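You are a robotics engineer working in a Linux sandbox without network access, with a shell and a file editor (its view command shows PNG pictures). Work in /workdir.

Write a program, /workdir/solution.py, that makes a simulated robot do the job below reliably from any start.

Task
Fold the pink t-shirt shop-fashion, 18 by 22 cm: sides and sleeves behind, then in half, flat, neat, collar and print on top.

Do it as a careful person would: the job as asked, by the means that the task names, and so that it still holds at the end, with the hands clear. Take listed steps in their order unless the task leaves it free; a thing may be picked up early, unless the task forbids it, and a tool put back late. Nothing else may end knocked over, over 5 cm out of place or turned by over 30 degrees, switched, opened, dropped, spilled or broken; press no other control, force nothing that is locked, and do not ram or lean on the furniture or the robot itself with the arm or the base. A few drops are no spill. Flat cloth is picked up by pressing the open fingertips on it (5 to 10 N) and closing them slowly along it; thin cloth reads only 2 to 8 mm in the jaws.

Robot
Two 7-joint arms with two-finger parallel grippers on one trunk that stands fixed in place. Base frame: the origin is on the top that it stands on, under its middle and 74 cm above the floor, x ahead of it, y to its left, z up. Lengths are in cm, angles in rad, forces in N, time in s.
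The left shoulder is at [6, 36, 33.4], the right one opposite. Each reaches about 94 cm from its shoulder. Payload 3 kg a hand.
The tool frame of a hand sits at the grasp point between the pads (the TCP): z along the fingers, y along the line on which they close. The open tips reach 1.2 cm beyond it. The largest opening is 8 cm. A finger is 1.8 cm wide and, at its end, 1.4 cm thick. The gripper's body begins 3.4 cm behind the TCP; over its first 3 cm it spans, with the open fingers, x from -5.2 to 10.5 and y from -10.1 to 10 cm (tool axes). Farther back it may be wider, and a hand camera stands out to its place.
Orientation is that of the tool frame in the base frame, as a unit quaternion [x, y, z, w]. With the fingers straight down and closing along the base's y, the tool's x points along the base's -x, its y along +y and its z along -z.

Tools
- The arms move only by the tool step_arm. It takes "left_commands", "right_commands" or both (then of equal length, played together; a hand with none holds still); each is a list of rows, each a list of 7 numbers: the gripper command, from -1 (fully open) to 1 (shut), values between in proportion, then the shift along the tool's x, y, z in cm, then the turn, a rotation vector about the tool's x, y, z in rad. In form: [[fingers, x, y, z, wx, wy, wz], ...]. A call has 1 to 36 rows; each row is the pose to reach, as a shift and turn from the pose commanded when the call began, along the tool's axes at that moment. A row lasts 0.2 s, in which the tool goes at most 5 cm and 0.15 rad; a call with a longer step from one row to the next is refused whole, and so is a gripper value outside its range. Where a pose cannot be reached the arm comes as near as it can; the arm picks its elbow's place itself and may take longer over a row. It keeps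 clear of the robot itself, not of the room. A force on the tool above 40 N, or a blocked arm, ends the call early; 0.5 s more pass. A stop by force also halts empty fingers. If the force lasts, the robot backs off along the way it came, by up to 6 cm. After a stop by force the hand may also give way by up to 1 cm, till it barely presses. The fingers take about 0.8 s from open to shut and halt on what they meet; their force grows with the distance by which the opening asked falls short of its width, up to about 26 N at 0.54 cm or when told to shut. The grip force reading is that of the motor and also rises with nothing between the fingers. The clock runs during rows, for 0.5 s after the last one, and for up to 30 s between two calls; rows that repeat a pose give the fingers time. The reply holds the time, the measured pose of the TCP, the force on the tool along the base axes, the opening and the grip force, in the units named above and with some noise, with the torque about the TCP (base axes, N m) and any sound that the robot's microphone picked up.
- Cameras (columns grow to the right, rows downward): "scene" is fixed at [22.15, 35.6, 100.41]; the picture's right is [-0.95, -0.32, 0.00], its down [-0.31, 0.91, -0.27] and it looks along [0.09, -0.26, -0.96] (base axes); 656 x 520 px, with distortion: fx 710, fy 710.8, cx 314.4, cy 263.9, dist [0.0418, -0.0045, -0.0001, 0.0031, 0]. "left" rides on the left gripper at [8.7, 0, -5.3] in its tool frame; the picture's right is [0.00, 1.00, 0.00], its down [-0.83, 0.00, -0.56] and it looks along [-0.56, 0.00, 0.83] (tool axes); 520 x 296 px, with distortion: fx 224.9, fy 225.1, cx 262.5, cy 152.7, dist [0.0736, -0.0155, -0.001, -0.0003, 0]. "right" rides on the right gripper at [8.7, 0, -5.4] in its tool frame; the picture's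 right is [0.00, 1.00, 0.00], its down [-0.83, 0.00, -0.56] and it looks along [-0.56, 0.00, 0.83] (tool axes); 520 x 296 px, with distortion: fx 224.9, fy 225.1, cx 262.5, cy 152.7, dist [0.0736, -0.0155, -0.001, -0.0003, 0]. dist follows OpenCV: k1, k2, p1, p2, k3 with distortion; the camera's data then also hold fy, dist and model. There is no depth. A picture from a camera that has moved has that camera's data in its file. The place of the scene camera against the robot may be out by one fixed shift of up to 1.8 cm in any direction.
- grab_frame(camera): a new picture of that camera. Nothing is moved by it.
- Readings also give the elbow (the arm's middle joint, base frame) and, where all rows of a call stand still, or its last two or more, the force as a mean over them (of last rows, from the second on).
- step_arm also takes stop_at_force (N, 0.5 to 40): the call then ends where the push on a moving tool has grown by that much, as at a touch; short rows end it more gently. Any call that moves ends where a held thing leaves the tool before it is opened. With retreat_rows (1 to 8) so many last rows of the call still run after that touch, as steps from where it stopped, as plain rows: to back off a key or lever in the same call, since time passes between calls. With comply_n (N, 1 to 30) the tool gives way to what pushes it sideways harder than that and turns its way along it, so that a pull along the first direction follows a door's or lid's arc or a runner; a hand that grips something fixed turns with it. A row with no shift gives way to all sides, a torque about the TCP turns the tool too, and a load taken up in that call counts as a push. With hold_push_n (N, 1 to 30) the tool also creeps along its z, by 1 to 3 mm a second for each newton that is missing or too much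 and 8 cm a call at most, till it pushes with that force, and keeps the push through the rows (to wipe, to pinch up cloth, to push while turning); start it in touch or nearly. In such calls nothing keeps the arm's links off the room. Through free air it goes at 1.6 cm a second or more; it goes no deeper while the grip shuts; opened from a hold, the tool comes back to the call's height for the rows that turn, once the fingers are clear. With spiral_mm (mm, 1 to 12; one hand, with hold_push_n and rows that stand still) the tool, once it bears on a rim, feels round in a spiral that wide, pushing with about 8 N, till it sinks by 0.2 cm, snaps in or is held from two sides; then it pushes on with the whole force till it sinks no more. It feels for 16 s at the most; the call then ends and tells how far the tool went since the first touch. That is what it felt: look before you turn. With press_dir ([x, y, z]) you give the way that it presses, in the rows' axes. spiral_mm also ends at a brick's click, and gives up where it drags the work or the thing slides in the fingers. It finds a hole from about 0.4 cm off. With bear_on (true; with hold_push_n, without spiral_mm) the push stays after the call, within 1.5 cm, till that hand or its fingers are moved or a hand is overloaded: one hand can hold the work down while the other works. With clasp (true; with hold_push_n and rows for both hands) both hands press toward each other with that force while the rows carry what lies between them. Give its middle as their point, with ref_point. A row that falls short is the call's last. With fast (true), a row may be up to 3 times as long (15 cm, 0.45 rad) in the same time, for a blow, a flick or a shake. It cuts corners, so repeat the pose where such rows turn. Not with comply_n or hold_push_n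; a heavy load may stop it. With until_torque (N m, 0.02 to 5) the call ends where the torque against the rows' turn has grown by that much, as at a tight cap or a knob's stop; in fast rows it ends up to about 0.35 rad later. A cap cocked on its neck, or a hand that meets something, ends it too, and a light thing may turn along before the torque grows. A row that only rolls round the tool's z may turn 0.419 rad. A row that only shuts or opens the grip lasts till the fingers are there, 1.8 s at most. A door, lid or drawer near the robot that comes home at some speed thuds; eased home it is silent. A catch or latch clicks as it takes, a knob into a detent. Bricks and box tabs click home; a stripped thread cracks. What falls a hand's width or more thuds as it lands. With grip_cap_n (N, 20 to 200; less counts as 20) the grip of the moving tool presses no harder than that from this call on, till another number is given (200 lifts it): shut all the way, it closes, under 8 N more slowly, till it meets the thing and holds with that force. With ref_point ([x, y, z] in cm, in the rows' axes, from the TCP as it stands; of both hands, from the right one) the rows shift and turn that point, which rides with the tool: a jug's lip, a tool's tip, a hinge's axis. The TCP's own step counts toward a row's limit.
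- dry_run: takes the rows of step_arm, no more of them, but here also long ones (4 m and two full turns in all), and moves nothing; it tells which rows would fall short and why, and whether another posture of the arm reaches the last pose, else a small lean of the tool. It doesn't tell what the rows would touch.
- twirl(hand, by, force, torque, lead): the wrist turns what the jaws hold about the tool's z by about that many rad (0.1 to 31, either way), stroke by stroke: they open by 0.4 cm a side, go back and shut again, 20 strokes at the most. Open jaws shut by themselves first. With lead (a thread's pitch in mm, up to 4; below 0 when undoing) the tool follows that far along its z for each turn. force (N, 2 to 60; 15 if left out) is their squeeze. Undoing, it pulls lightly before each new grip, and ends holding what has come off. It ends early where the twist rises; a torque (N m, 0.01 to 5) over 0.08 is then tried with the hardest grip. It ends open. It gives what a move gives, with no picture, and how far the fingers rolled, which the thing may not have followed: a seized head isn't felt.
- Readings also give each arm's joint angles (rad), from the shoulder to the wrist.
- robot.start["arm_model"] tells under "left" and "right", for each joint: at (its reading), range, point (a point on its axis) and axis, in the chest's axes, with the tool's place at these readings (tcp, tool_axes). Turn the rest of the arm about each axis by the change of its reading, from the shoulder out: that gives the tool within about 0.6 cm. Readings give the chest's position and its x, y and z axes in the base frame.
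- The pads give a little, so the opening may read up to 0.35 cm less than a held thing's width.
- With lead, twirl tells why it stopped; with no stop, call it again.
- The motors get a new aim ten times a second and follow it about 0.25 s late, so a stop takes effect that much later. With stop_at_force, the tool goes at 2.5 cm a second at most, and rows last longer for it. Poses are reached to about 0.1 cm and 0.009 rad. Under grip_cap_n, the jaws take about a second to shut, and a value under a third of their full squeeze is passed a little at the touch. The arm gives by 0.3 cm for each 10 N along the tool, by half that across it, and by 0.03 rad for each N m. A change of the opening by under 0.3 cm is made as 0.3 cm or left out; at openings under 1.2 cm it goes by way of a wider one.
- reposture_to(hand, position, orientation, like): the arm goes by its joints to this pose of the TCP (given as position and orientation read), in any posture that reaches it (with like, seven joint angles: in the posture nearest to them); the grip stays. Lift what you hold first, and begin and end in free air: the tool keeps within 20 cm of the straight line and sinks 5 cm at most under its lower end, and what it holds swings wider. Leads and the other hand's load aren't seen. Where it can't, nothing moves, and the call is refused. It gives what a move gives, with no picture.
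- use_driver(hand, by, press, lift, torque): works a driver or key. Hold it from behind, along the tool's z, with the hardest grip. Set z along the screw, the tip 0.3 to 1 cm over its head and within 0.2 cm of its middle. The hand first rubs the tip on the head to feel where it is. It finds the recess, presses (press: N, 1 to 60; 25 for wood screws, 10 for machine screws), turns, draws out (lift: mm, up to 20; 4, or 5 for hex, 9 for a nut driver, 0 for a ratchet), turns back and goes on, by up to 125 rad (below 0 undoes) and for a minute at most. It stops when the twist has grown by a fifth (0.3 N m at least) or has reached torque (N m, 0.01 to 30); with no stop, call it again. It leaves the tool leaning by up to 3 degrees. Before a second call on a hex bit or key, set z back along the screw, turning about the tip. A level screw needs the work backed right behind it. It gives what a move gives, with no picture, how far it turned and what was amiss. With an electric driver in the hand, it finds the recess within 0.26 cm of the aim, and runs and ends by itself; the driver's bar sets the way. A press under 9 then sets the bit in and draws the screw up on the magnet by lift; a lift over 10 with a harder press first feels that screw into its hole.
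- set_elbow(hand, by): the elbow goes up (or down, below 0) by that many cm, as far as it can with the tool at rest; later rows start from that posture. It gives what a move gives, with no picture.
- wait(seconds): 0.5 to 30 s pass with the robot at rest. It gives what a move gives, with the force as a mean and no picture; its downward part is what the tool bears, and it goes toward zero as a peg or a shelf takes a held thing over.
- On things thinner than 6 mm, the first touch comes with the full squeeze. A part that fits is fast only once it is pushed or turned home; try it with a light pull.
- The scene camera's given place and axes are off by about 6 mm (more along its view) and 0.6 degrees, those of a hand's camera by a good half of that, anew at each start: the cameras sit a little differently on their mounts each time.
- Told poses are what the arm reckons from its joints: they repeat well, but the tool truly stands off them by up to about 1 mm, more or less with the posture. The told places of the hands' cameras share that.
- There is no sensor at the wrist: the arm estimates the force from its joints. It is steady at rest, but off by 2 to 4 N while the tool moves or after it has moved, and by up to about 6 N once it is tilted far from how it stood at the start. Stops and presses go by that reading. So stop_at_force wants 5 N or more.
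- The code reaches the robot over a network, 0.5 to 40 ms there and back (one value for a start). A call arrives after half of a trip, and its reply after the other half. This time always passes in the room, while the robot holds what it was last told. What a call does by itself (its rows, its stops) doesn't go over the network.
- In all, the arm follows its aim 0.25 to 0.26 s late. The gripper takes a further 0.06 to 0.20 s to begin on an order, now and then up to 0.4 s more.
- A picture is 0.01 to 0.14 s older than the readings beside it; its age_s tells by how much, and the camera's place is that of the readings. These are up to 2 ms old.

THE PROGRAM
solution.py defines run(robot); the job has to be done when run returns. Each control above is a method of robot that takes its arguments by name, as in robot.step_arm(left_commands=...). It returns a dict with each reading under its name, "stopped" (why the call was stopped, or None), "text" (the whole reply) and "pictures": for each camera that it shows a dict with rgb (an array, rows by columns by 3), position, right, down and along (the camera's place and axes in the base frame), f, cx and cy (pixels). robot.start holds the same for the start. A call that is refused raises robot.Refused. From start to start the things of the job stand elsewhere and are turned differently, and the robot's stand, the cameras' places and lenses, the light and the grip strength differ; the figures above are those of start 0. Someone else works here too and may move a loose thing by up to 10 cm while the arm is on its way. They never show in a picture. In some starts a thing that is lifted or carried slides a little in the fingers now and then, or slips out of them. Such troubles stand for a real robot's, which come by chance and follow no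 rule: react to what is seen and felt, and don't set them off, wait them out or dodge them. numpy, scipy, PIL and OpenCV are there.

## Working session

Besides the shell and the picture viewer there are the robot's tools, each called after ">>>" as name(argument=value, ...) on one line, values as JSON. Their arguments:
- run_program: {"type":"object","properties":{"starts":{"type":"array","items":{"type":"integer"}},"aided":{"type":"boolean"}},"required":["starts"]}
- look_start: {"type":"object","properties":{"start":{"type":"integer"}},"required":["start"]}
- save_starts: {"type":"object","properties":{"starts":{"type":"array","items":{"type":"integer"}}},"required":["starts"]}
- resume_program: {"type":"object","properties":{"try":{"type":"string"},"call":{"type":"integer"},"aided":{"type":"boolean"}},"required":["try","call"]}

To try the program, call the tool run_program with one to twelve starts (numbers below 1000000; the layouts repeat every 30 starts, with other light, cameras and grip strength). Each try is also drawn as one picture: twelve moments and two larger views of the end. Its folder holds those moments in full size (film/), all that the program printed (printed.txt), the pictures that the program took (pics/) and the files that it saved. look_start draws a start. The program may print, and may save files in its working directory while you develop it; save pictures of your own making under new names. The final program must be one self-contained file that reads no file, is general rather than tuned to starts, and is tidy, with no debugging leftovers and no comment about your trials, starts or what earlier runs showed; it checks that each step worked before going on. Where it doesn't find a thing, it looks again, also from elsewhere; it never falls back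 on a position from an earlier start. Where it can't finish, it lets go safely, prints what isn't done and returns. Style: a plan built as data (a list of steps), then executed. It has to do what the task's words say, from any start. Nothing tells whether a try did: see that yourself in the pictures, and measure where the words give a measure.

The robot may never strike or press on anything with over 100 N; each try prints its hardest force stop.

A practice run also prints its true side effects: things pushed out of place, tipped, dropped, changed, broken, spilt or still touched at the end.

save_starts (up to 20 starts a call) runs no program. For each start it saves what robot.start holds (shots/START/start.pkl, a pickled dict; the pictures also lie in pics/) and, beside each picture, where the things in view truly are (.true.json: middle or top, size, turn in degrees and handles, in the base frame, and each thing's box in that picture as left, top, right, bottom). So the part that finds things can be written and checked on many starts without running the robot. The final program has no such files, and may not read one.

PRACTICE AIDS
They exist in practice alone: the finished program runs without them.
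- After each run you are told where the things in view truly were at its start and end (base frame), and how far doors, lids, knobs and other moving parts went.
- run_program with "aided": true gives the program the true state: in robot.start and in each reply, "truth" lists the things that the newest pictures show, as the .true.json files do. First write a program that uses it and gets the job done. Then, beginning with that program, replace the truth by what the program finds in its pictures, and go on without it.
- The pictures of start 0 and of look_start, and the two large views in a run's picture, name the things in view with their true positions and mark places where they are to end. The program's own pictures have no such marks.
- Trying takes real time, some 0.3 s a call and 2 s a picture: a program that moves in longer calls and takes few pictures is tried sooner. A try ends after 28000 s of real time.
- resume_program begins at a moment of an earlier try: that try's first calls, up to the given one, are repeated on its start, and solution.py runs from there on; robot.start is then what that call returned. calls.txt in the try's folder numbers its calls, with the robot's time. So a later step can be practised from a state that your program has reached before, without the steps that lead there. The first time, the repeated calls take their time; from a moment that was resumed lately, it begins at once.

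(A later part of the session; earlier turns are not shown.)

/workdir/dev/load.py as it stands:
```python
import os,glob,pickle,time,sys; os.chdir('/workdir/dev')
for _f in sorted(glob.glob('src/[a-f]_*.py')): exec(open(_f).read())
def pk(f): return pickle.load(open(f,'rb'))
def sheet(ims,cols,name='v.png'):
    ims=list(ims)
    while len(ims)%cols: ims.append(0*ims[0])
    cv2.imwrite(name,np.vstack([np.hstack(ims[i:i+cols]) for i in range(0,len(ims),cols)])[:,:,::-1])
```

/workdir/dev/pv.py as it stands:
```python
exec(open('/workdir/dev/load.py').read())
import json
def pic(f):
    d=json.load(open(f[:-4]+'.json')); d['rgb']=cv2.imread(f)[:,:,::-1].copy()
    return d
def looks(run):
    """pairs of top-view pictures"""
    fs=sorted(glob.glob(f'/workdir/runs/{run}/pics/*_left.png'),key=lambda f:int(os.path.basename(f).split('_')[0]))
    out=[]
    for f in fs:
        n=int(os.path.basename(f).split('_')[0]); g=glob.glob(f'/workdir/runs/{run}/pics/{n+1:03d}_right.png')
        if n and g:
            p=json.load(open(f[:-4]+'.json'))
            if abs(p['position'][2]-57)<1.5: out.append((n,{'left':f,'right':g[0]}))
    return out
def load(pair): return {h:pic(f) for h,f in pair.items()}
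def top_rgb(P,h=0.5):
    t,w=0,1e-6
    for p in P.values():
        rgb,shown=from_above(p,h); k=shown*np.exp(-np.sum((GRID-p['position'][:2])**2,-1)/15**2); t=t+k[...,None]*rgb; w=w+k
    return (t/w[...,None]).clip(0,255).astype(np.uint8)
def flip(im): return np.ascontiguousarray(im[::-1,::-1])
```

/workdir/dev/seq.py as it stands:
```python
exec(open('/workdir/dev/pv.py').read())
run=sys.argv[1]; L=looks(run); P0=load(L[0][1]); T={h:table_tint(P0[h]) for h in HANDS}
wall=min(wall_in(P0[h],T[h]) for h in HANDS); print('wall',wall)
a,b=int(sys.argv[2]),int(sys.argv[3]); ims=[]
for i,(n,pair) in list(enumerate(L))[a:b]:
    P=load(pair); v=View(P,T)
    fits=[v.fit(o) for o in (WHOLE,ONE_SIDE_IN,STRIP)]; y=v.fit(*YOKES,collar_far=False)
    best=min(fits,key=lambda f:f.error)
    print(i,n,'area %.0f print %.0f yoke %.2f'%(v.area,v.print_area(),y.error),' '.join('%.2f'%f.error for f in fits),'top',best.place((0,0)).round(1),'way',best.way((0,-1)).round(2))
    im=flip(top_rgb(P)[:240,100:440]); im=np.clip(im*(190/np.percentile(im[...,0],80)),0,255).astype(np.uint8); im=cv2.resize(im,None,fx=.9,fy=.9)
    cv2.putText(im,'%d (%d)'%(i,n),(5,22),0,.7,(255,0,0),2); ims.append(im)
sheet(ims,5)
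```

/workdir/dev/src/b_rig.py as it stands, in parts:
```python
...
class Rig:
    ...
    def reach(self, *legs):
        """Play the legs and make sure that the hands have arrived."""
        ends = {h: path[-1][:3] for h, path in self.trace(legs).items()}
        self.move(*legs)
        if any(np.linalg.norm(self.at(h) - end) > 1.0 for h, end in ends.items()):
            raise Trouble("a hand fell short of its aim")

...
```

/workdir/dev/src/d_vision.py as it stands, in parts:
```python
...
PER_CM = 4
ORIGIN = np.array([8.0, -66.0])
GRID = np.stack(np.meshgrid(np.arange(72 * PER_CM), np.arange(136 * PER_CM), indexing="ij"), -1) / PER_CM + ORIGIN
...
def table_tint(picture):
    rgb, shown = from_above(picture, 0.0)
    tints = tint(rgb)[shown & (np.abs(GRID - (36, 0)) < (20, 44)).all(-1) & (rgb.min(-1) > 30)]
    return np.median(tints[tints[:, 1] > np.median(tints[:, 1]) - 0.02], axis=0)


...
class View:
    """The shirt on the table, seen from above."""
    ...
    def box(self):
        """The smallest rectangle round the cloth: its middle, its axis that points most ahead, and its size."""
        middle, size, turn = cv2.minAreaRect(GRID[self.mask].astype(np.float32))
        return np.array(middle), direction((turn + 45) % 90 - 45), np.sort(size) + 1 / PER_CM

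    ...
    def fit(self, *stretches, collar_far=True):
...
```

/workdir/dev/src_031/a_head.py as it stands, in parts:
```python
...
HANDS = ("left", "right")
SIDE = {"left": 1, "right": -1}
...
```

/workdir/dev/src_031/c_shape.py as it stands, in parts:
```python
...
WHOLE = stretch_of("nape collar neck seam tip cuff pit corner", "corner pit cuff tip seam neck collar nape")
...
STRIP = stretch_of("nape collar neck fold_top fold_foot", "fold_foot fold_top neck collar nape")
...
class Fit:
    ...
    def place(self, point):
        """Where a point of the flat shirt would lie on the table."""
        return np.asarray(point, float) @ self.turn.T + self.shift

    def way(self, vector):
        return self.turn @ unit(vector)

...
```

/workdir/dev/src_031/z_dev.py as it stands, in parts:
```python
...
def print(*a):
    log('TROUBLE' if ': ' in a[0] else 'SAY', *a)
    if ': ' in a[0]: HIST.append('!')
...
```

View /workdir/dev/v.png

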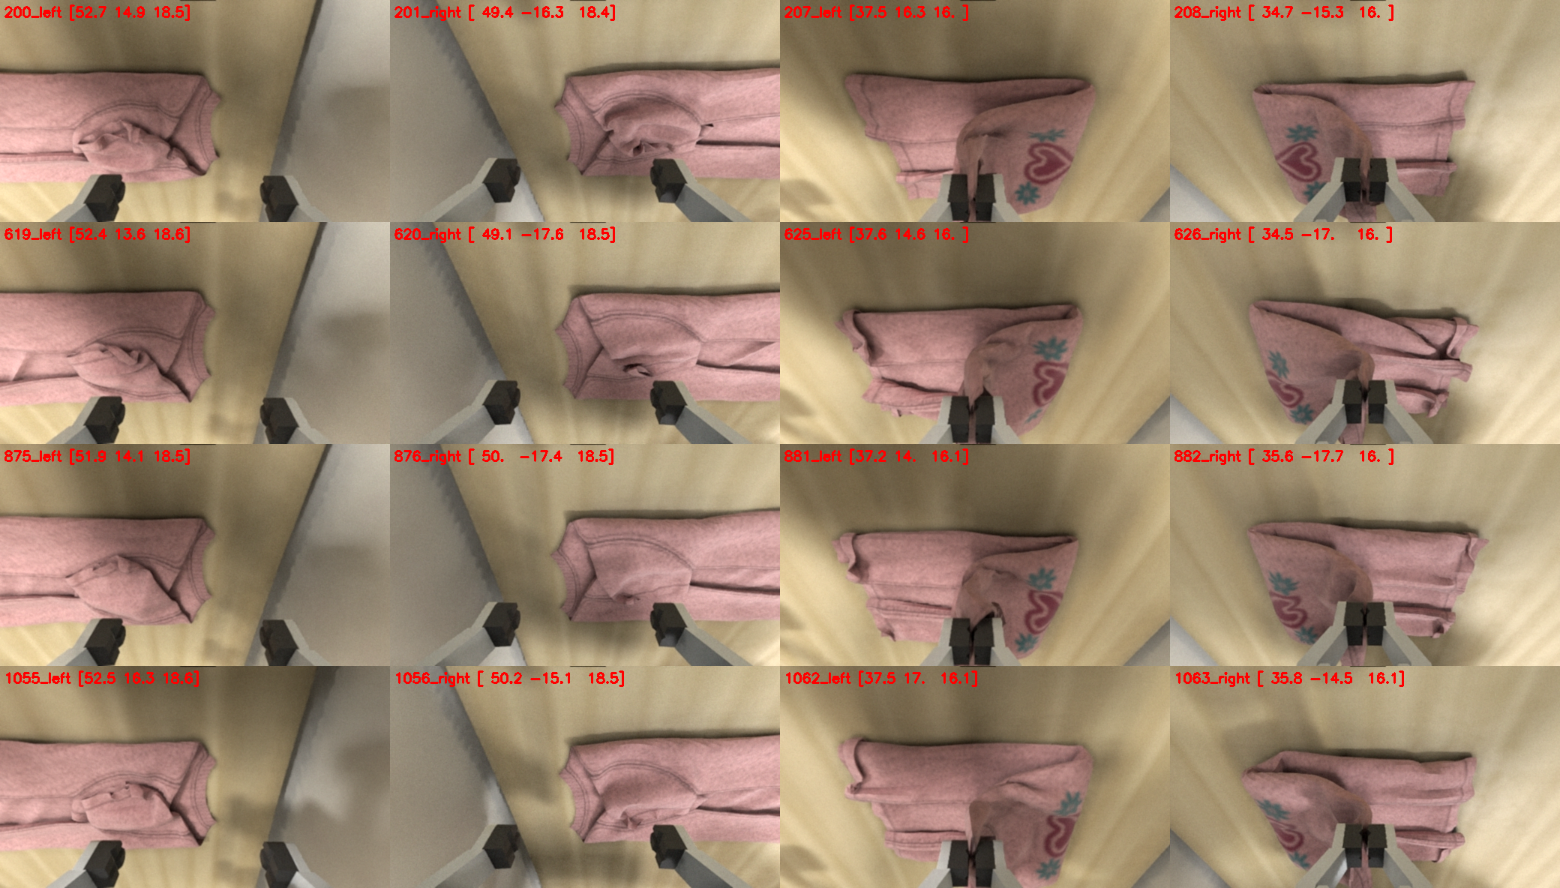

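```bash
cd /workdir/dev; cat src/z_dev.py; cat src/zz_exp.py; cat > h1.py <<'EOF'
exec(open('/workdir/dev/pv.py').read())
run='031_start120'; L=looks(run); P0=load(L[0][1]); T={h:table_tint(P0[h]) for h in HANDS}
ims=[]
for li,n in ((8,207),(26,625),(37,881),(46,1062)):
    v=View(load(L[li][1]),T); fit=v.fit(STRIP); down,left=fit.way((0,1)),fit.way((1,0))
    P={'left':pic(f'/workdir/runs/{run}/pics/{n}_left.png'),'right':pic(f'/workdir/runs/{run}/pics/{n+1}_right.png')}
    for p in P.values(): p['open']=False
    close=View(P,T,1.2)
    tcp={}
    for h,p in P.items():
        a=np.array(p['along']); r=np.array(p['right']); d=np.array(p['down'])
        z=0.83*a-0.56*d; x=-0.56*a-0.83*d
        tcp[h]=np.array(p['position'])-8.7*x+5.3*z
    over=(tcp['left']+tcp['right'])[:2]/2
    hem=over+close.reach(over,down,6)*down
    rl,rr=close.reach(hem-4*down,left,2),close.reach(hem-4*down,-left,2)
    after=View(load(L[li+1][1]),T,2.0)
    print('tcp',tcp['left'].round(1),tcp['right'].round(1),'down',down.round(2),'hem',hem.round(1),'l,r',round(rl,1),round(rr,1),'box',[np.round(q,1) for q in after.box()])
    for PP,hh in ((P,1.2),(load(L[li+1][1]),2.0)):
        im=top_rgb(PP,hh); im=np.clip(im*1.2,0,255).astype(np.uint8)
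        for q in (tcp['left'],tcp['right'],hem,hem+rl*left,hem-rr*left):
            r,c=((q[:2]-ORIGIN)*PER_CM).astype(int); cv2.circle(im,(int(c),int(r)),2,(0,0,255),-1)
        ims.append(cv2.resize(flip(im[10:170,184:344]),None,fx=2.4,fy=2.4,interpolation=cv2.INTER_CUBIC))
sheet(ims,4)
EOF
python h1.py; grep -n grab ../runs/031_start120/calls.txt | sed -n 54,70p
```

```text
# ======== development hooks
import pickle, time, traceback
LOG = open('log.txt', 'a', buffering=1); T0 = time.time(); N = [0, 0]; TRUTH = [None]
_print = print
def log(*a): _print(*a, file=LOG)
def r1(x): return np.round(np.array(x, float), 1).tolist()
_move = Rig.move
def move(self, *legs, **o):
    import sys
    f = sys._getframe(1); name = f.f_code.co_name if f.f_code.co_name != 'reach' else f.f_back.f_code.co_name
    try: _move(self, *legs, **o)
    finally:
        l = self.reading
        log(f"[{name}] t={l['time_s']} real={time.time()-T0:.0f} {str(l['stopped'])[:90] if l['stopped'] else ''} {'REACH' if 'out of reach' in l['text'] else ''}",
            *[f"| {h[0]} {r1(self.pose(h)[:6])} F{l[h+'_force']} o{l[h+'_opening']} g{l[h+'_grasp_force']} q{r1(l[h+'_joint angles'])} E{r1(l[h+'_elbow'])}" for h in HANDS])
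        if 'out of reach' in l['text']: log('   ', *[x[:260] for x in l['text'].split('\n') if 'out of reach' in x])
Rig.move = move
LASTPIC = {}
def picture(self, hand):
    import sys
    r = self.robot.grab_frame(camera=hand); p = {**r['pictures'][hand], 'open': self.jaws[hand] == OPEN}; LASTPIC[hand] = p
    t = ([t for t in r.get('truth', []) if 'shirt' in t['name']] + [None])[0]; TRUTH[0] = t or TRUTH[0]
    f = sys._getframe(1); f = f.f_back if f.f_code.co_name.startswith('<') else f
    pickle.dump({hand: p, 'truth': t}, open(f'snap_{N[0]:03d}_{f.f_code.co_name}.pkl', 'wb')); N[0] += 1
    return p
Rig.picture = picture
def overlay(view, pics, fit=None, pts=()):
    acc, ws = 0, 1e-6
    for p in pics:
        rgb, shown = from_above(p, .5); w = (shown * np.exp(-np.sum((GRID - p['position'][:2]) ** 2, -1) / 12 ** 2) * 1e4 + shown * 1e-3)[..., None]
        acc = acc + w * rgb; ws = ws + w
    im = np.ascontiguousarray((acc / ws).astype(np.uint8))
    px = lambda p: tuple(np.round((np.array(p[:2]) - ORIGIN) * PER_CM).astype(int)[::-1].tolist())
    for x in range(10, 80, 10):
        for y in range(-60, 70, 10): cv2.circle(im, px((x, y)), 1, (0, 0, 255), -1)
    if fit:
        for p in fit.place(fit.own[::2]): im[tuple(np.clip(px(p)[::-1], 0, np.array(im.shape[:2]) - 1))] = (0, 255, 0)
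    for p in pts: cv2.circle(im, px(p), 2, (0, 255, 255), 1)
    return np.ascontiguousarray(im[::-1, ::-1])
def note(F, name):
    t = TRUTH[0]; V = F.view
    fits = [V.fit(*YOKES, collar_far=False), V.fit(WHOLE), V.fit(ONE_SIDE_IN), V.fit(STRIP)]; fit = min(fits[1:], key=lambda f: f.error)
    if fit.error > 2: fit = fits[0] if fits[0].error < 2 else None
    tb = t and r1(np.sort(cv2.minAreaRect(np.array(t['corners'], np.float32)[:, :2].copy())[1]))
    log('LOOK', name, 'area', round(V.area), 'box', r1(V.box()[2]), 'print', round(V.print_area(), 1), 'wall', F.rig.wall, 'fits', [round(float(f.error), 2) for f in fits],
        t and ('TRUE', tb, t['own_corners'], t['neck'], t['lies_open'], t['top_z']))
    im = overlay(F.view, LASTPIC.values(), fit, t['own_corners'] + [t['neck']] if t else ())
    cv2.putText(im, f"{name} {fit.error if fit else 0:.2f} A{F.view.area:.0f} z{t and t['top_z']}", (130, 14), 0, .45, (255, 255, 255), 1)
    cv2.imwrite(f'top_{N[1]:02d}_{name}.png', im[:, :, ::-1]); N[1] += 1
_lc = Folder.lowest_corner
def lowest_corner(self, hand):
    c = _lc(self, hand); log('corner', c is not None and r1(c), TRUTH[0] and TRUTH[0]['own_corners']); return c
Folder.lowest_corner = lowest_corner
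_sh = View.shift_to
def shift_to(self, later, p):
    s = _sh(self, later, p); log('shift', r1(p), s); return s
View.shift_to = shift_to
IDS = {(39, 56, 34, 56, 5, 35): 0, (46, 48, 36, 55, 9, 30): 1, (37, 45, 31, 55, 10, 36): 2, (45, 50, 34, 48, 0, 35): 3, (38, 48, 31, 56, 6, 34): 4, (42, 53, 36, 48, 3, 26): 5, (42, 54, 29, 54, 1, 27): 6, (40, 55, 34, 56, 10, 30): 7, (37, 46, 29, 54, 6, 29): 8, (46, 49, 32, 52, 0, 36): 9, (45, 52, 33, 55, 8, 36): 10, (44, 52, 36, 56, 5, 32): 11, (40, 56, 30, 53, 9, 26): 12, (43, 54, 35, 55, 2, 29): 13, (40, 44, 27, 61, 10, 27): 14, (41, 53, 29, 56, 7, 35): 15, (46, 49, 31, 55, 4, 33): 16, (40, 54, 29, 61, 10, 27): 17, (39, 53, 28, 59, 7, 26): 18, (34, 45, 32, 53, 9, 35): 19, (46, 49, 33, 54, 7, 33): 20, (38, 49, 31, 56, 5, 32): 21, (41, 48, 30, 54, 11, 27): 22, (45, 53, 35, 56, 7, 32): 23, (40, 53, 33, 55, 5, 27): 24, (32, 50, 32, 55, 8, 28): 25, (35, 42, 31, 48, 2, 26): 26, (44, 47, 36, 48, 3, 29): 27, (35, 42, 32, 65, 5, 29): 28, (46, 49, 32, 57, 1, 27): 29, (41, 43, 36, 56, 7, 33): 30, (43, 54, 30, 56, 9, 35): 31, (42, 48, 34, 56, 5, 34): 32, (39, 54, 28, 56, 6, 35): 33, (46, 52, 35, 58, 9, 33): 34, (38, 55, 25, 54, 5, 35): 35, (39, 49, 28, 49, 0, 34): 36, (44, 48, 36, 62, 8, 30): 37, (44, 51, 34, 49, 1, 31): 38, (41, 51, 36, 54, 1, 35): 39}
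def start_id(robot):
    p = np.r_[robot.start['left_position'], robot.start['right_position']]
    return IDS[min(IDS, key=lambda k: np.linalg.norm(p - k))]
_ch = Folder.check_hold
def check_hold(self, *hands):
    import sys
    name = sys._getframe(1).f_code.co_name
    if name in ('fold_side', 'fold_in_half', 'pinch'):
        for h in hands:
            r = self.rig.robot.grab_frame(camera=h); cv2.imwrite(f"hold_{self.rig.reading['time_s']:05.1f}_{name}_{h}.jpg", r['pictures'][h]['rgb'][:, :, ::-1])
    _ch(self, *hands)
Folder.check_hold = check_hold
_can = Rig.can
def can(self, *legs):
    ok = _can(self, *legs); log('can', ok, *[(h[0], r1(legs[-1][h][:5])) for h in legs[-1]]); return ok
Rig.can = can
NAMES = dict(zip([s.name for s in PLAN], ['spread', 'lay', 'side1', 'side2', 'half', 'pat'])); HIST = []; CAP = [1e9]; KEEP = []
class Cap(Exception): pass
def portrait(F):
    m = F.view.box()[0]; rig = F.rig; view, pictures = F.view, F.pictures
    rig.move({'right': aim((48, -30, 40), 0, 0), 'left': camera_aim((max(m[0], 34), m[1] + 17, 26), -90, 38)})
    cv2.imwrite(f'end_{N[1]:02d}.png', rig.picture('left')['rgb'][:, :, ::-1])
    rig.move({'left': aim((38, 22, 40), 0, 0)})
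def print(*a):
    log('TROUBLE' if ': ' in a[0] else 'SAY', *a)
    if ': ' in a[0]: HIST.append('!')
_attempt = attempt
def attempt(folder, step=None):
    KEEP[:] = [folder]; t = folder.rig.reading['time_s']
    if t > CAP[0] or step is PLAN[0] and t > CAP[0] - 110: raise Cap
    ok = _attempt(folder, step); name = NAMES[step.name] if step else 'start'
    if ok: note(folder, name)
    if step: HIST.append(name)
    if ok and name in ('half', 'pat') and folder.view.area < 560:
        pv = View(folder.pictures, folder.tables, 2.0); log('PACKET', r1(pv.box()[2]), round(pv.area / np.prod(pv.box()[2]), 3), round(pv.print_area(), 1)); portrait(folder)
    return ok
_run = run
def run(robot):
    try:
        before(robot)
        try: _run(robot)
        except Cap: HIST.append('CAP')
        after(robot, KEEP[0])
    except Exception as e: log('CRASH', traceback.format_exc()); _print('CRASH', repr(e)[:80])
    _print(*HIST)


def before(robot): pass
def after(robot, F): pass
def _run(robot):
    F = Folder(robot); attempt(F); attempt(F, PLAN[4]); attempt(F, PLAN[5]); attempt(F, PLAN[5])
tcp [36.7  7.6 10.7] [35.5 -6.6 10.7] down [-1.    0.09] hem [24.   1.6] l,r 10.1 -0.7 box [array([33.4,  4. ]), array([1., 0.]), array([21. , 23.2])]
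tcp [37.2  5.8 10.8] [34.9 -8.4 10.7] down [-1.    0.05] hem [23.8 -0.7] l,r 8.7 -0.6 box [array([33. ,  1.5]), array([ 1. , -0.1]), array([21. , 21.2])]
tcp [37.2  5.3 10.8] [35.5 -9.  10.7] down [-1.   -0.01] hem [23.  -1.9] l,r 8.8 -0.7 box [array([32.4,  0.4]), array([ 1., -0.]), array([21.1, 22.1])]
tcp [37.   8.3 10.8] [36.2 -5.8 10.7] down [-1.    0.06] hem [23.   2.1] l,r 10.1 -0.6 box [array([34. ,  3.9]), array([ 1., -0.]), array([20.7, 22.5])]
218:218 414.3 s grab_frame
226:226 434.9 s grab_frame
227:227 434.9 s grab_frame
231:231 440.7 s grab_frame
238:238 455.3 s grab_frame
240:240 456.7 s grab_frame
249:249 478.2 s grab_frame
250:250 478.2 s grab_frame
254:254 484.4 s grab_frame
255:255 484.4 s grab_frame
265:265 508.2 s grab_frame
266:266 508.2 s grab_frame
270:270 513.8 s grab_frame
277:277 527.9 s grab_frame
279:279 529.4 s grab_frame
287:287 550.1 s grab_frame
288:288 550.1 s grab_frame
```

View /workdir/dev/v.png

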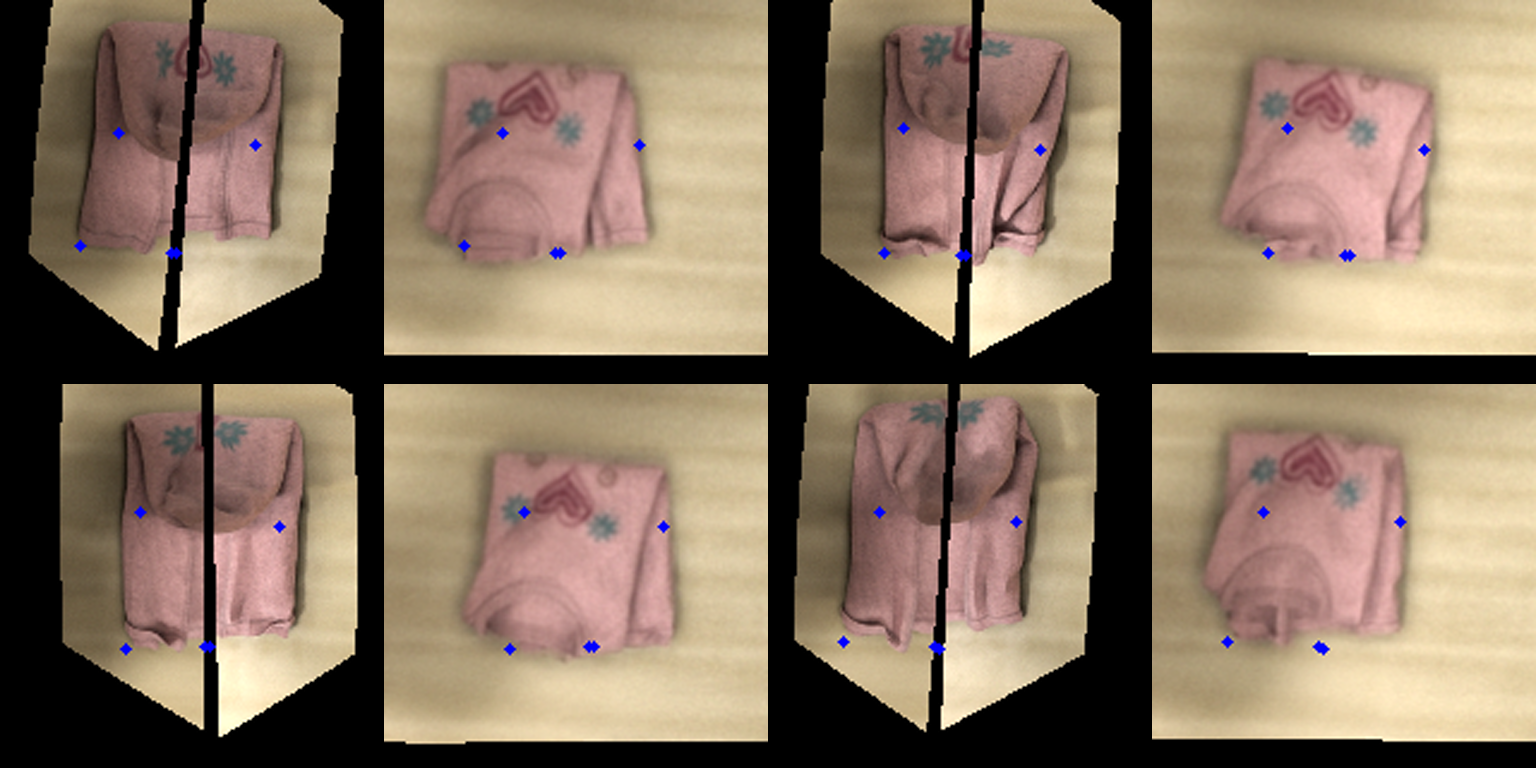

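```bash
cd /workdir/dev; cat > h2.py <<'EOF'
exec(open('/workdir/dev/pv.py').read())
def tcp_of(p):
    a=np.array(p['along']); d=np.array(p['down']); z=0.83*a-0.56*d; x=-0.56*a-0.83*d
    return np.array(p['position'])-8.7*x+5.3*z
for d in sorted(sum((glob.glob(f'/workdir/runs/{r}_start*') for r in sys.argv[1].split(',')),[])):
    run=os.path.basename(d); L=looks(run); P0=load(L[0][1]); T={h:table_tint(P0[h]) for h in HANDS}
    for f in sorted(glob.glob(d+'/pics/*_left.png')):
        n=int(os.path.basename(f).split('_')[0]); g=f'{d}/pics/{n+1:03d}_right.png'
        j=json.load(open(f[:-4]+'.json'))
        if not os.path.exists(g) or abs(j['position'][2]-16.1)>0.5: continue
        li=max(i for i,(m,_) in enumerate(L) if m<n)
        v=View(load(L[li][1]),T); fit=v.fit(STRIP); down,left=fit.way((0,1)),fit.way((1,0))
        P={'left':pic(f),'right':pic(g)}
        for p in P.values(): p['open']=False
        close=View(P,T,1.2); over=(tcp_of(P['left'])+tcp_of(P['right']))[:2]/2
        r=close.reach(over,down,6); hem=over+r*down
        rl,rr=close.reach(hem-4*down,left,2),close.reach(hem-4*down,-left,2)
        C={h:View({h:P[h]},T,1.2) for h in HANDS}
        rs=[C[h].reach(over+4.5*SIDE[h]*left,down,2.5) for h in HANDS]; hem2=over+np.mean(rs)*down
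        ss=[C[h].reach(hem2-4*down,SIDE[h]*left,2) for h in HANDS]
        a=View(load(L[li+1][1]),T,2.0); w,l=a.box()[2]
        print(run,n,'old %.1f l %.1f r %.1f side %.1f | new %.1f %.1f  l %.1f r %.1f side %.1f | %.1f x %.1f %.2f'%(r,rl,rr,(rl-rr)/2,*rs,*ss,(ss[0]-ss[1])/2,w,l,a.area/w/l))
EOF
python h2.py 031; python seq.py 031_start127 0 20; cp v.png v1.png; python seq.py 031_start134 0 20
```

```text
031_start120 1062 old 13.6 l 10.1 r -0.6 side 5.3 | new 13.7 11.4  l 10.0 r 8.2 side 0.9 | 20.7 x 22.5 0.85
031_start120 207 old 12.1 l 10.1 r -0.7 side 5.4 | new 12.1 10.2  l 10.0 r 9.5 side 0.2 | 21.0 x 23.2 0.84
031_start120 625 old 12.3 l 8.7 r -0.6 side 4.6 | new 12.3 11.9  l 8.7 r 8.0 side 0.4 | 21.0 x 21.2 0.86
031_start120 881 old 13.3 l 8.8 r -0.7 side 4.7 | new 13.3 12.1  l 8.9 r 8.8 side 0.0 | 21.1 x 22.1 0.85
031_start121 153 old 11.8 l 11.4 r 7.4 side 2.0 | new 10.6 11.9  l 11.4 r 7.3 side 2.1 | 18.8 x 21.0 0.93
031_start122 110 old 13.7 l 9.9 r 8.5 side 0.7 | new 13.9 13.7  l 9.9 r 8.6 side 0.7 | 18.8 x 21.0 0.94
031_start123 140 old 13.5 l 9.5 r 9.5 side -0.0 | new 12.7 13.9  l 9.5 r 9.4 side 0.0 | 18.8 x 21.0 0.94
031_start124 231 old 13.4 l 9.5 r 8.4 side 0.6 | new 13.8 12.3  l 9.4 r 8.4 side 0.5 | 18.4 x 21.1 0.92
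031_start125 110 old 11.1 l 9.9 r 8.7 side 0.6 | new 11.4 11.1  l 9.8 r 8.7 side 0.6 | 19.0 x 20.8 0.93
031_start126 244 old 13.5 l 8.3 r 9.1 side -0.4 | new 13.4 13.6  l 8.3 r 9.1 side -0.4 | 18.0 x 20.8 0.93
031_start127 160 old 12.9 l 9.7 r 9.6 side 0.0 | new 12.8 13.4  l 9.7 r 9.6 side 0.0 | 19.0 x 21.5 0.93
031_start128 109 old 12.1 l 9.1 r 7.9 side 0.6 | new 12.4 11.8  l 9.1 r 7.9 side 0.6 | 18.3 x 21.4 0.92
031_start129 206 old 13.7 l 9.4 r 9.7 side -0.1 | new 13.3 13.8  l 9.4 r 9.7 side -0.1 | 19.0 x 20.2 0.95
031_start134 137 old 13.7 l 9.1 r 10.0 side -0.5 | new 14.1 12.3  l 9.1 r 10.0 side -0.5 | 20.0 x 21.2 0.93
031_start134 297 old 13.3 l 9.2 r 9.5 side -0.1 | new 13.2 13.3  l 9.2 r 9.5 side -0.1 | 19.4 x 21.3 0.94
031_start143 108 old 14.0 l 9.6 r -0.6 side 5.1 | new 14.1 13.4  l 9.6 r 8.9 side 0.4 | 21.4 x 22.6 0.85
031_start143 302 old 13.0 l 10.7 r 7.8 side 1.5 | new 12.2 13.3  l 10.7 r 7.8 side 1.5 | 18.5 x 20.8 0.93
wall 74.5
0 5 area 334 print 0 yoke 5.50 11.66 9.47 7.92 top [52.  48.7] way [0.85 0.52]
1 53 area 849 print 0 yoke 0.55 6.92 4.03 3.17 top [46.8 17.2] way [0.37 0.93]
2 72 area 1309 print 0 yoke 0.50 1.63 2.66 4.72 top [65.6  2. ] way [1.   0.09]
3 101 area 971 print 0 yoke 0.33 5.93 3.25 3.29 top [ 51.5 -17.4] way [ 0.46 -0.89]
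4 120 area 1417 print 0 yoke 0.52 0.93 2.53 4.93 top [64.4 -0.6] way [1.   0.04]
5 134 area 1057 print 0 yoke 1.85 4.08 0.83 2.71 top [64.1 -0.8] way [1.   0.05]
6 149 area 757 print 0 yoke 1.86 7.79 4.19 0.63 top [64.4 -0.9] way [1.   0.07]
7 168 area 391 print 31 yoke 4.32 10.65 8.41 7.09 top [57.4 10.3] way [0.81 0.58]
8 178 area 393 print 33 yoke 4.28 10.64 8.39 7.07 top [58.1  9.5] way [0.84 0.55]
wall 74.0
0 5 area 331 print 0 yoke 5.70 11.81 9.70 8.03 top [37.1 72.4] way [0.56 0.83]
1 47 area 674 print 0 yoke 1.08 8.11 5.67 3.46 top [ 44.  -15.7] way [ 0.36 -0.93]
2 75 area 1013 print 0 yoke 0.28 5.47 3.19 3.34 top [40.5 20.9] way [0.29 0.96]
3 95 area 1448 print 0 yoke 0.50 0.71 2.79 5.16 top [64.   0.4] way [ 1.   -0.04]
4 110 area 1073 print 0 yoke 1.86 4.05 0.73 2.78 top [64.1 -0.2] way [ 1.   -0.04]
5 125 area 769 print 0 yoke 1.81 7.74 4.13 0.53 top [63.5 -0.6] way [ 1.   -0.03]
6 145 area 402 print 28 yoke 4.43 10.66 8.39 7.11 top [ 59.4 -11.3] way [ 0.87 -0.49]
7 156 area 405 print 30 yoke 4.39 10.61 8.34 7.07 top [ 59.  -12.4] way [ 0.84 -0.54]
8 165 area 406 print 31 yoke 4.41 10.61 8.33 7.08 top [ 59.  -12.3] way [ 0.84 -0.54]
9 210 area 579 print 9 yoke 1.67 9.55 6.42 3.60 top [ 40.3 -22.2] way [ 0.31 -0.95]
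10 243 area 899 print 0 yoke 0.43 6.56 3.81 3.15 top [ 48.2 -17.6] way [ 0.36 -0.93]
11 259 area 1439 print 0 yoke 0.41 0.75 2.70 5.12 top [64. -0.] way [1.   0.03]
12 273 area 1088 print 0 yoke 1.77 3.88 0.66 2.87 top [63.8 -0.1] way [1.   0.03]
13 287 area 756 print 0 yoke 1.80 7.84 4.27 0.50 top [63.8  0.1] way [1.   0.05]
14 305 area 399 print 27 yoke 4.32 10.63 8.36 7.05 top [58.2 11.7] way [0.82 0.57]
15 314 area 406 print 27 yoke 4.30 10.55 8.29 7.02 top [58.1 11.8] way [0.81 0.59]
```

View /workdir/dev/v1.png

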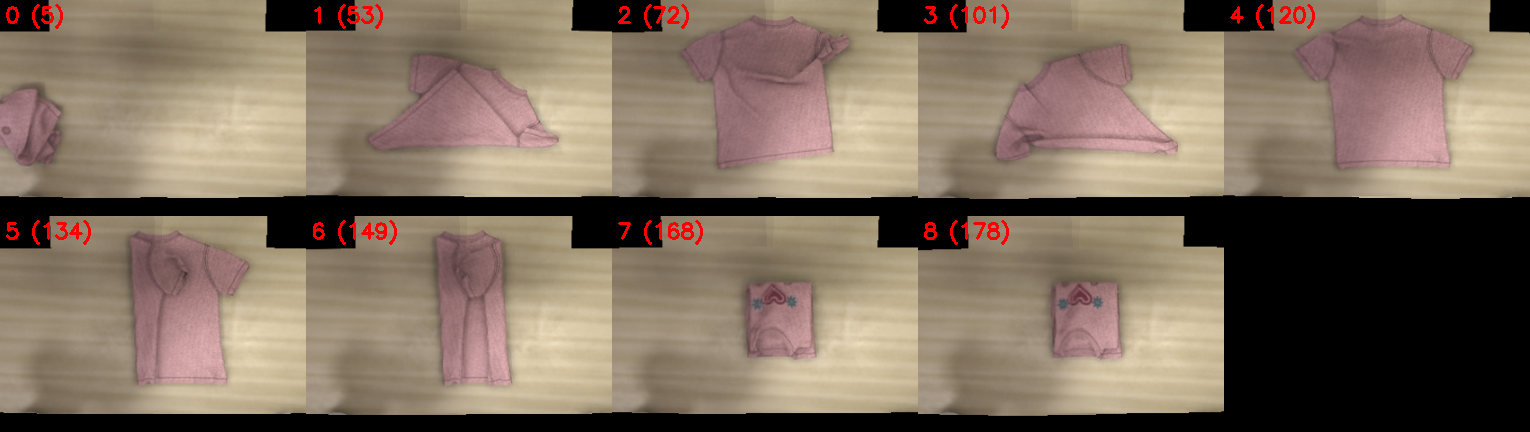

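View /workdir/dev/v.png

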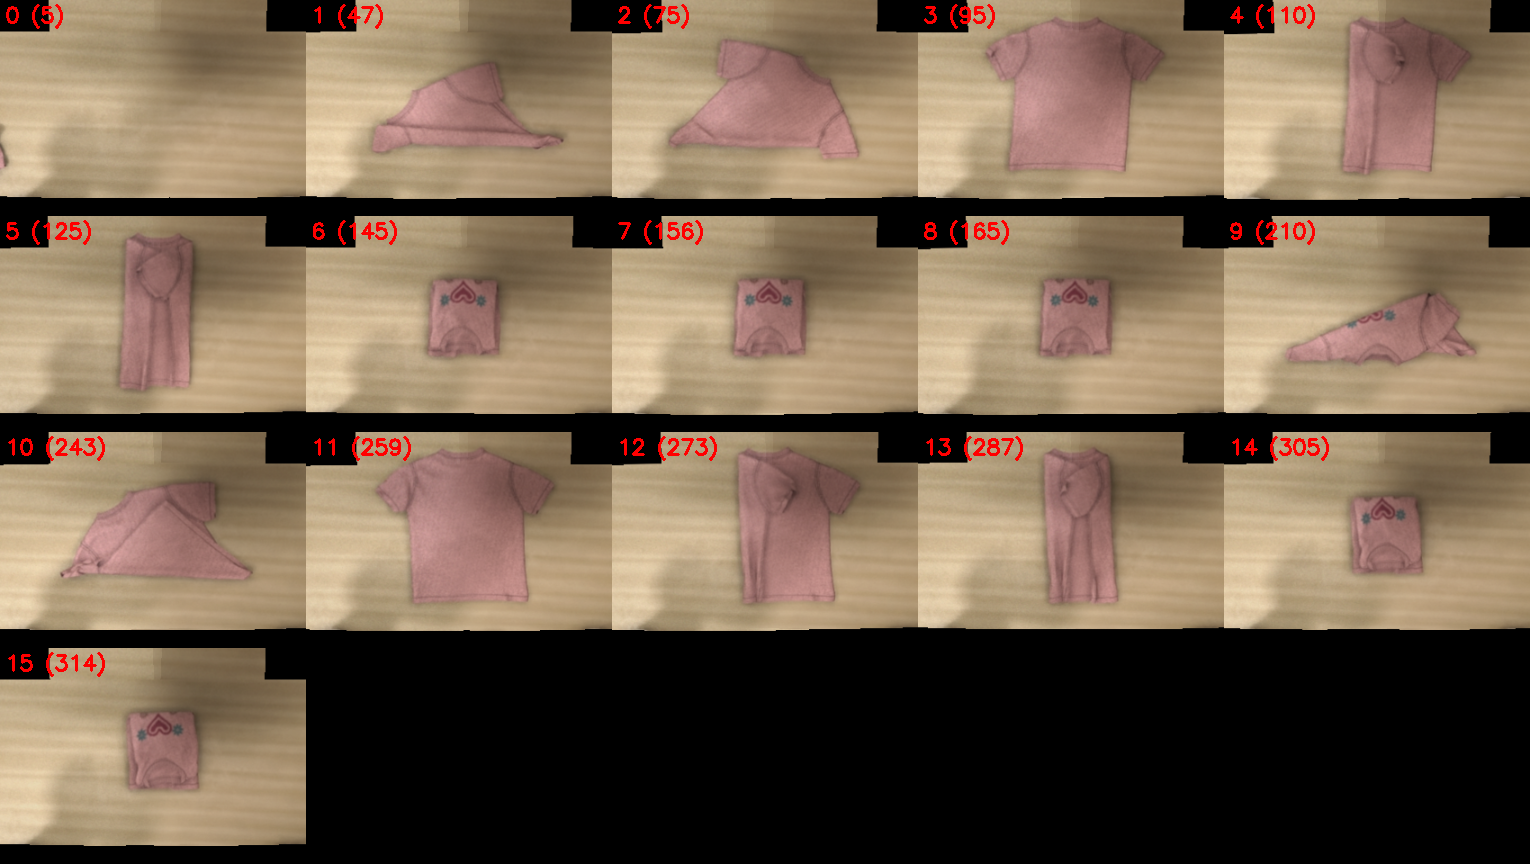

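```bash
cd /workdir/runs; grep -H -A1 -E "^LOOK (half|pat)" 024_*/log.txt 029_*/log.txt 030_*/log.txt | sed -E 's/fits.*\(.TRUE., (\[[^]]*\]).*\], ([0-9.]+), ([0-9.]+)\)/TRUE \1 open \2 z \3/' | cut -c1-170 | grep -v '^--'; cat ../shots/0/pics/000_scene.true.json 2>/dev/null | head -c 1500
```

```text
024_start43/log.txt:LOOK half area 389 box [19.0, 22.0] print 22.9 wall 74.25 TRUE [18.5, 19.5] open 0.25 z 4.1
024_start43/log.txt-PACKET [19.0, 21.5] 0.919 25.9
024_start46/log.txt:LOOK half area 382 box [18.6, 21.7] print 25.4 wall 74.5 TRUE [18.4, 19.5] open 0.26 z 4.3
024_start46/log.txt-PACKET [18.4, 21.4] 0.937 28.8
024_start47/log.txt:LOOK half area 376 box [18.5, 21.8] print 22.9 wall 69.0 TRUE [17.6, 20.7] open 0.25 z 4.8
024_start47/log.txt-PACKET [18.0, 21.2] 0.946 27.5
024_start49/log.txt:LOOK half area 386 box [19.0, 21.5] print 32.1 wall 74.0 TRUE [18.4, 20.4] open 0.26 z 4.0
024_start49/log.txt-PACKET [19.2, 21.0] 0.939 31.5
024_start52/log.txt:LOOK half area 376 box [18.5, 22.0] print 24.1 wall 74.5 TRUE [17.8, 19.7] open 0.26 z 4.5
024_start52/log.txt-PACKET [18.5, 21.2] 0.927 25.2
024_start54/log.txt:LOOK half area 385 box [18.7, 21.5] print 26.4 wall 74.0 TRUE [17.7, 20.5] open 0.25 z 4.8
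024_start54/log.txt-PACKET [18.6, 21.0] 0.946 24.2
024_start55/log.txt:LOOK half area 394 box [19.1, 21.9] print 29.6 wall 74.0 TRUE [18.1, 21.0] open 0.26 z 3.8
024_start55/log.txt-PACKET [19.0, 21.5] 0.934 30.4
024_start57/log.txt:LOOK half area 371 box [18.3, 21.4] print 27.4 wall 74.0 TRUE [17.9, 20.4] open 0.26 z 4.8
024_start57/log.txt-PACKET [18.3, 20.9] 0.937 29.2
024_start58/log.txt:LOOK half area 381 box [19.0, 21.5] print 27.9 wall 74.25 TRUE [17.8, 19.6] open 0.25 z 4.7
024_start58/log.txt-PACKET [18.5, 21.0] 0.946 28.4
024_start60/log.txt:LOOK half area 387 box [20.8, 22.0] print 29.2 wall 64.25 TRUE [17.4, 19.6] open 0.26 z 3.9
024_start60/log.txt-PACKET [20.8, 21.5] 0.834 29.4
024_start60/log.txt:LOOK half area 369 box [20.0, 21.6] print 27.2 wall 64.25 TRUE [17.0, 19.6] open 0.25 z 5.1
024_start60/log.txt-PACKET [19.6, 21.4] 0.847 28.2
029_start60/log.txt:LOOK half area 373 box [18.5, 21.2] print 27.4 wall 64.25 TRUE [18.1, 19.6] open 0.25 z 5.1
029_start60/log.txt-PACKET [18.5, 20.8] 0.936 28.7
029_start60/log.txt:LOOK pat area 386 box [18.5, 22.2] print 29.8 wall 64.25 TRUE [18.1, 19.8] open 0.26 z 3.0
029_start60/log.txt-PACKET [18.5, 21.8] 0.921 30.7
029_start60/log.txt:LOOK pat area 387 box [18.5, 22.2] print 29.8 wall 64.25 TRUE [18.1, 19.9] open 0.26 z 2.8
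029_start60/log.txt-PACKET [18.5, 21.8] 0.927 30.8
030_start52/log.txt:LOOK half area 370 box [18.5, 21.2] print 28.6 wall 74.5 TRUE [17.7, 20.3] open 0.26 z 3.7
030_start52/log.txt-PACKET [18.2, 20.8] 0.947 28.5
030_start52/log.txt:LOOK pat area 380 box [18.8, 22.0] print 28.4 wall 74.5 TRUE [17.9, 20.4] open 0.26 z 3.1
030_start52/log.txt-PACKET [18.5, 21.2] 0.931 28.2
030_start52/log.txt:LOOK pat area 380 box [18.7, 22.0] print 29.4 wall 74.5 TRUE [17.9, 20.5] open 0.27 z 3.0
030_start52/log.txt-PACKET [18.5, 21.5] 0.924 28.7
{"time_s": 0.0, "things": [{"name": "pink t-shirt", "centre": [28.0, 33.8, 2.2], "corners": [[18.6, 24.9, 0.6], [33.0, 23.8, 1.5], [37.0, 37.0, 1.7], [21.8, 43.0, 1.1]], "top_z": 6.5, "own_corners": [[31.8, 29.7, 0.3], [27.3, 34.0, 0.2], [32.9, 38.8, 0.1], [18.4, 26.1, 0.2]], "lies_open": 0.22, "neck": [23.3, 37.1, 0.2], "box": [204, 370, 364, 493]}, {"name": "gear clock leaflet", "centre": [50.3, 76.5, 9.3], "size": [42.0, 19.3, 26.5], "yaw": -90.0, "tilt": 0, "foot_top_z": [-4.0, 22.5]}]}
```

```bash
cd /workdir/dev; cat > h3.py <<'EOF'
exec(open('/workdir/dev/pv.py').read())
run='031_start120'; L=looks(run); P0=load(L[0][1]); T={h:table_tint(P0[h]) for h in HANDS}
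ims=[]
for li in (4,6,35,43):
    P=load(L[li][1]); v=View(P,T); fit=v.fit(WHOLE); im=np.clip(top_rgb(P)*1.2,0,255).astype(np.uint8)
    for q in fit.place(fit.own):
        r,c=((q-ORIGIN)*PER_CM).round().astype(int); im[max(r,0),c]=(0,255,0)
    print(li,fit.error,GRID[v.mask][:,0].min(),GRID[v.shown&(abs(GRID[...,1])<16)][:,0].min(),fit.place((0,44)))
    ims.append(cv2.resize(flip(im[:230,144:384]),None,fx=1.6,fy=1.6,interpolation=cv2.INTER_CUBIC))
sheet(ims,4)
EOF
python h3.py
```

```text
4 1.3014499483882243 12.75 12.75 [10.95401365 -1.25635928]
6 1.154019177660501 12.5 12.5 [11.12325791  3.05147412]
35 1.2261561175761266 12.75 12.75 [10.81081943 -2.14468615]
43 1.3643348357770493 13.0 13.0 [11.27946465  2.48633145]
```

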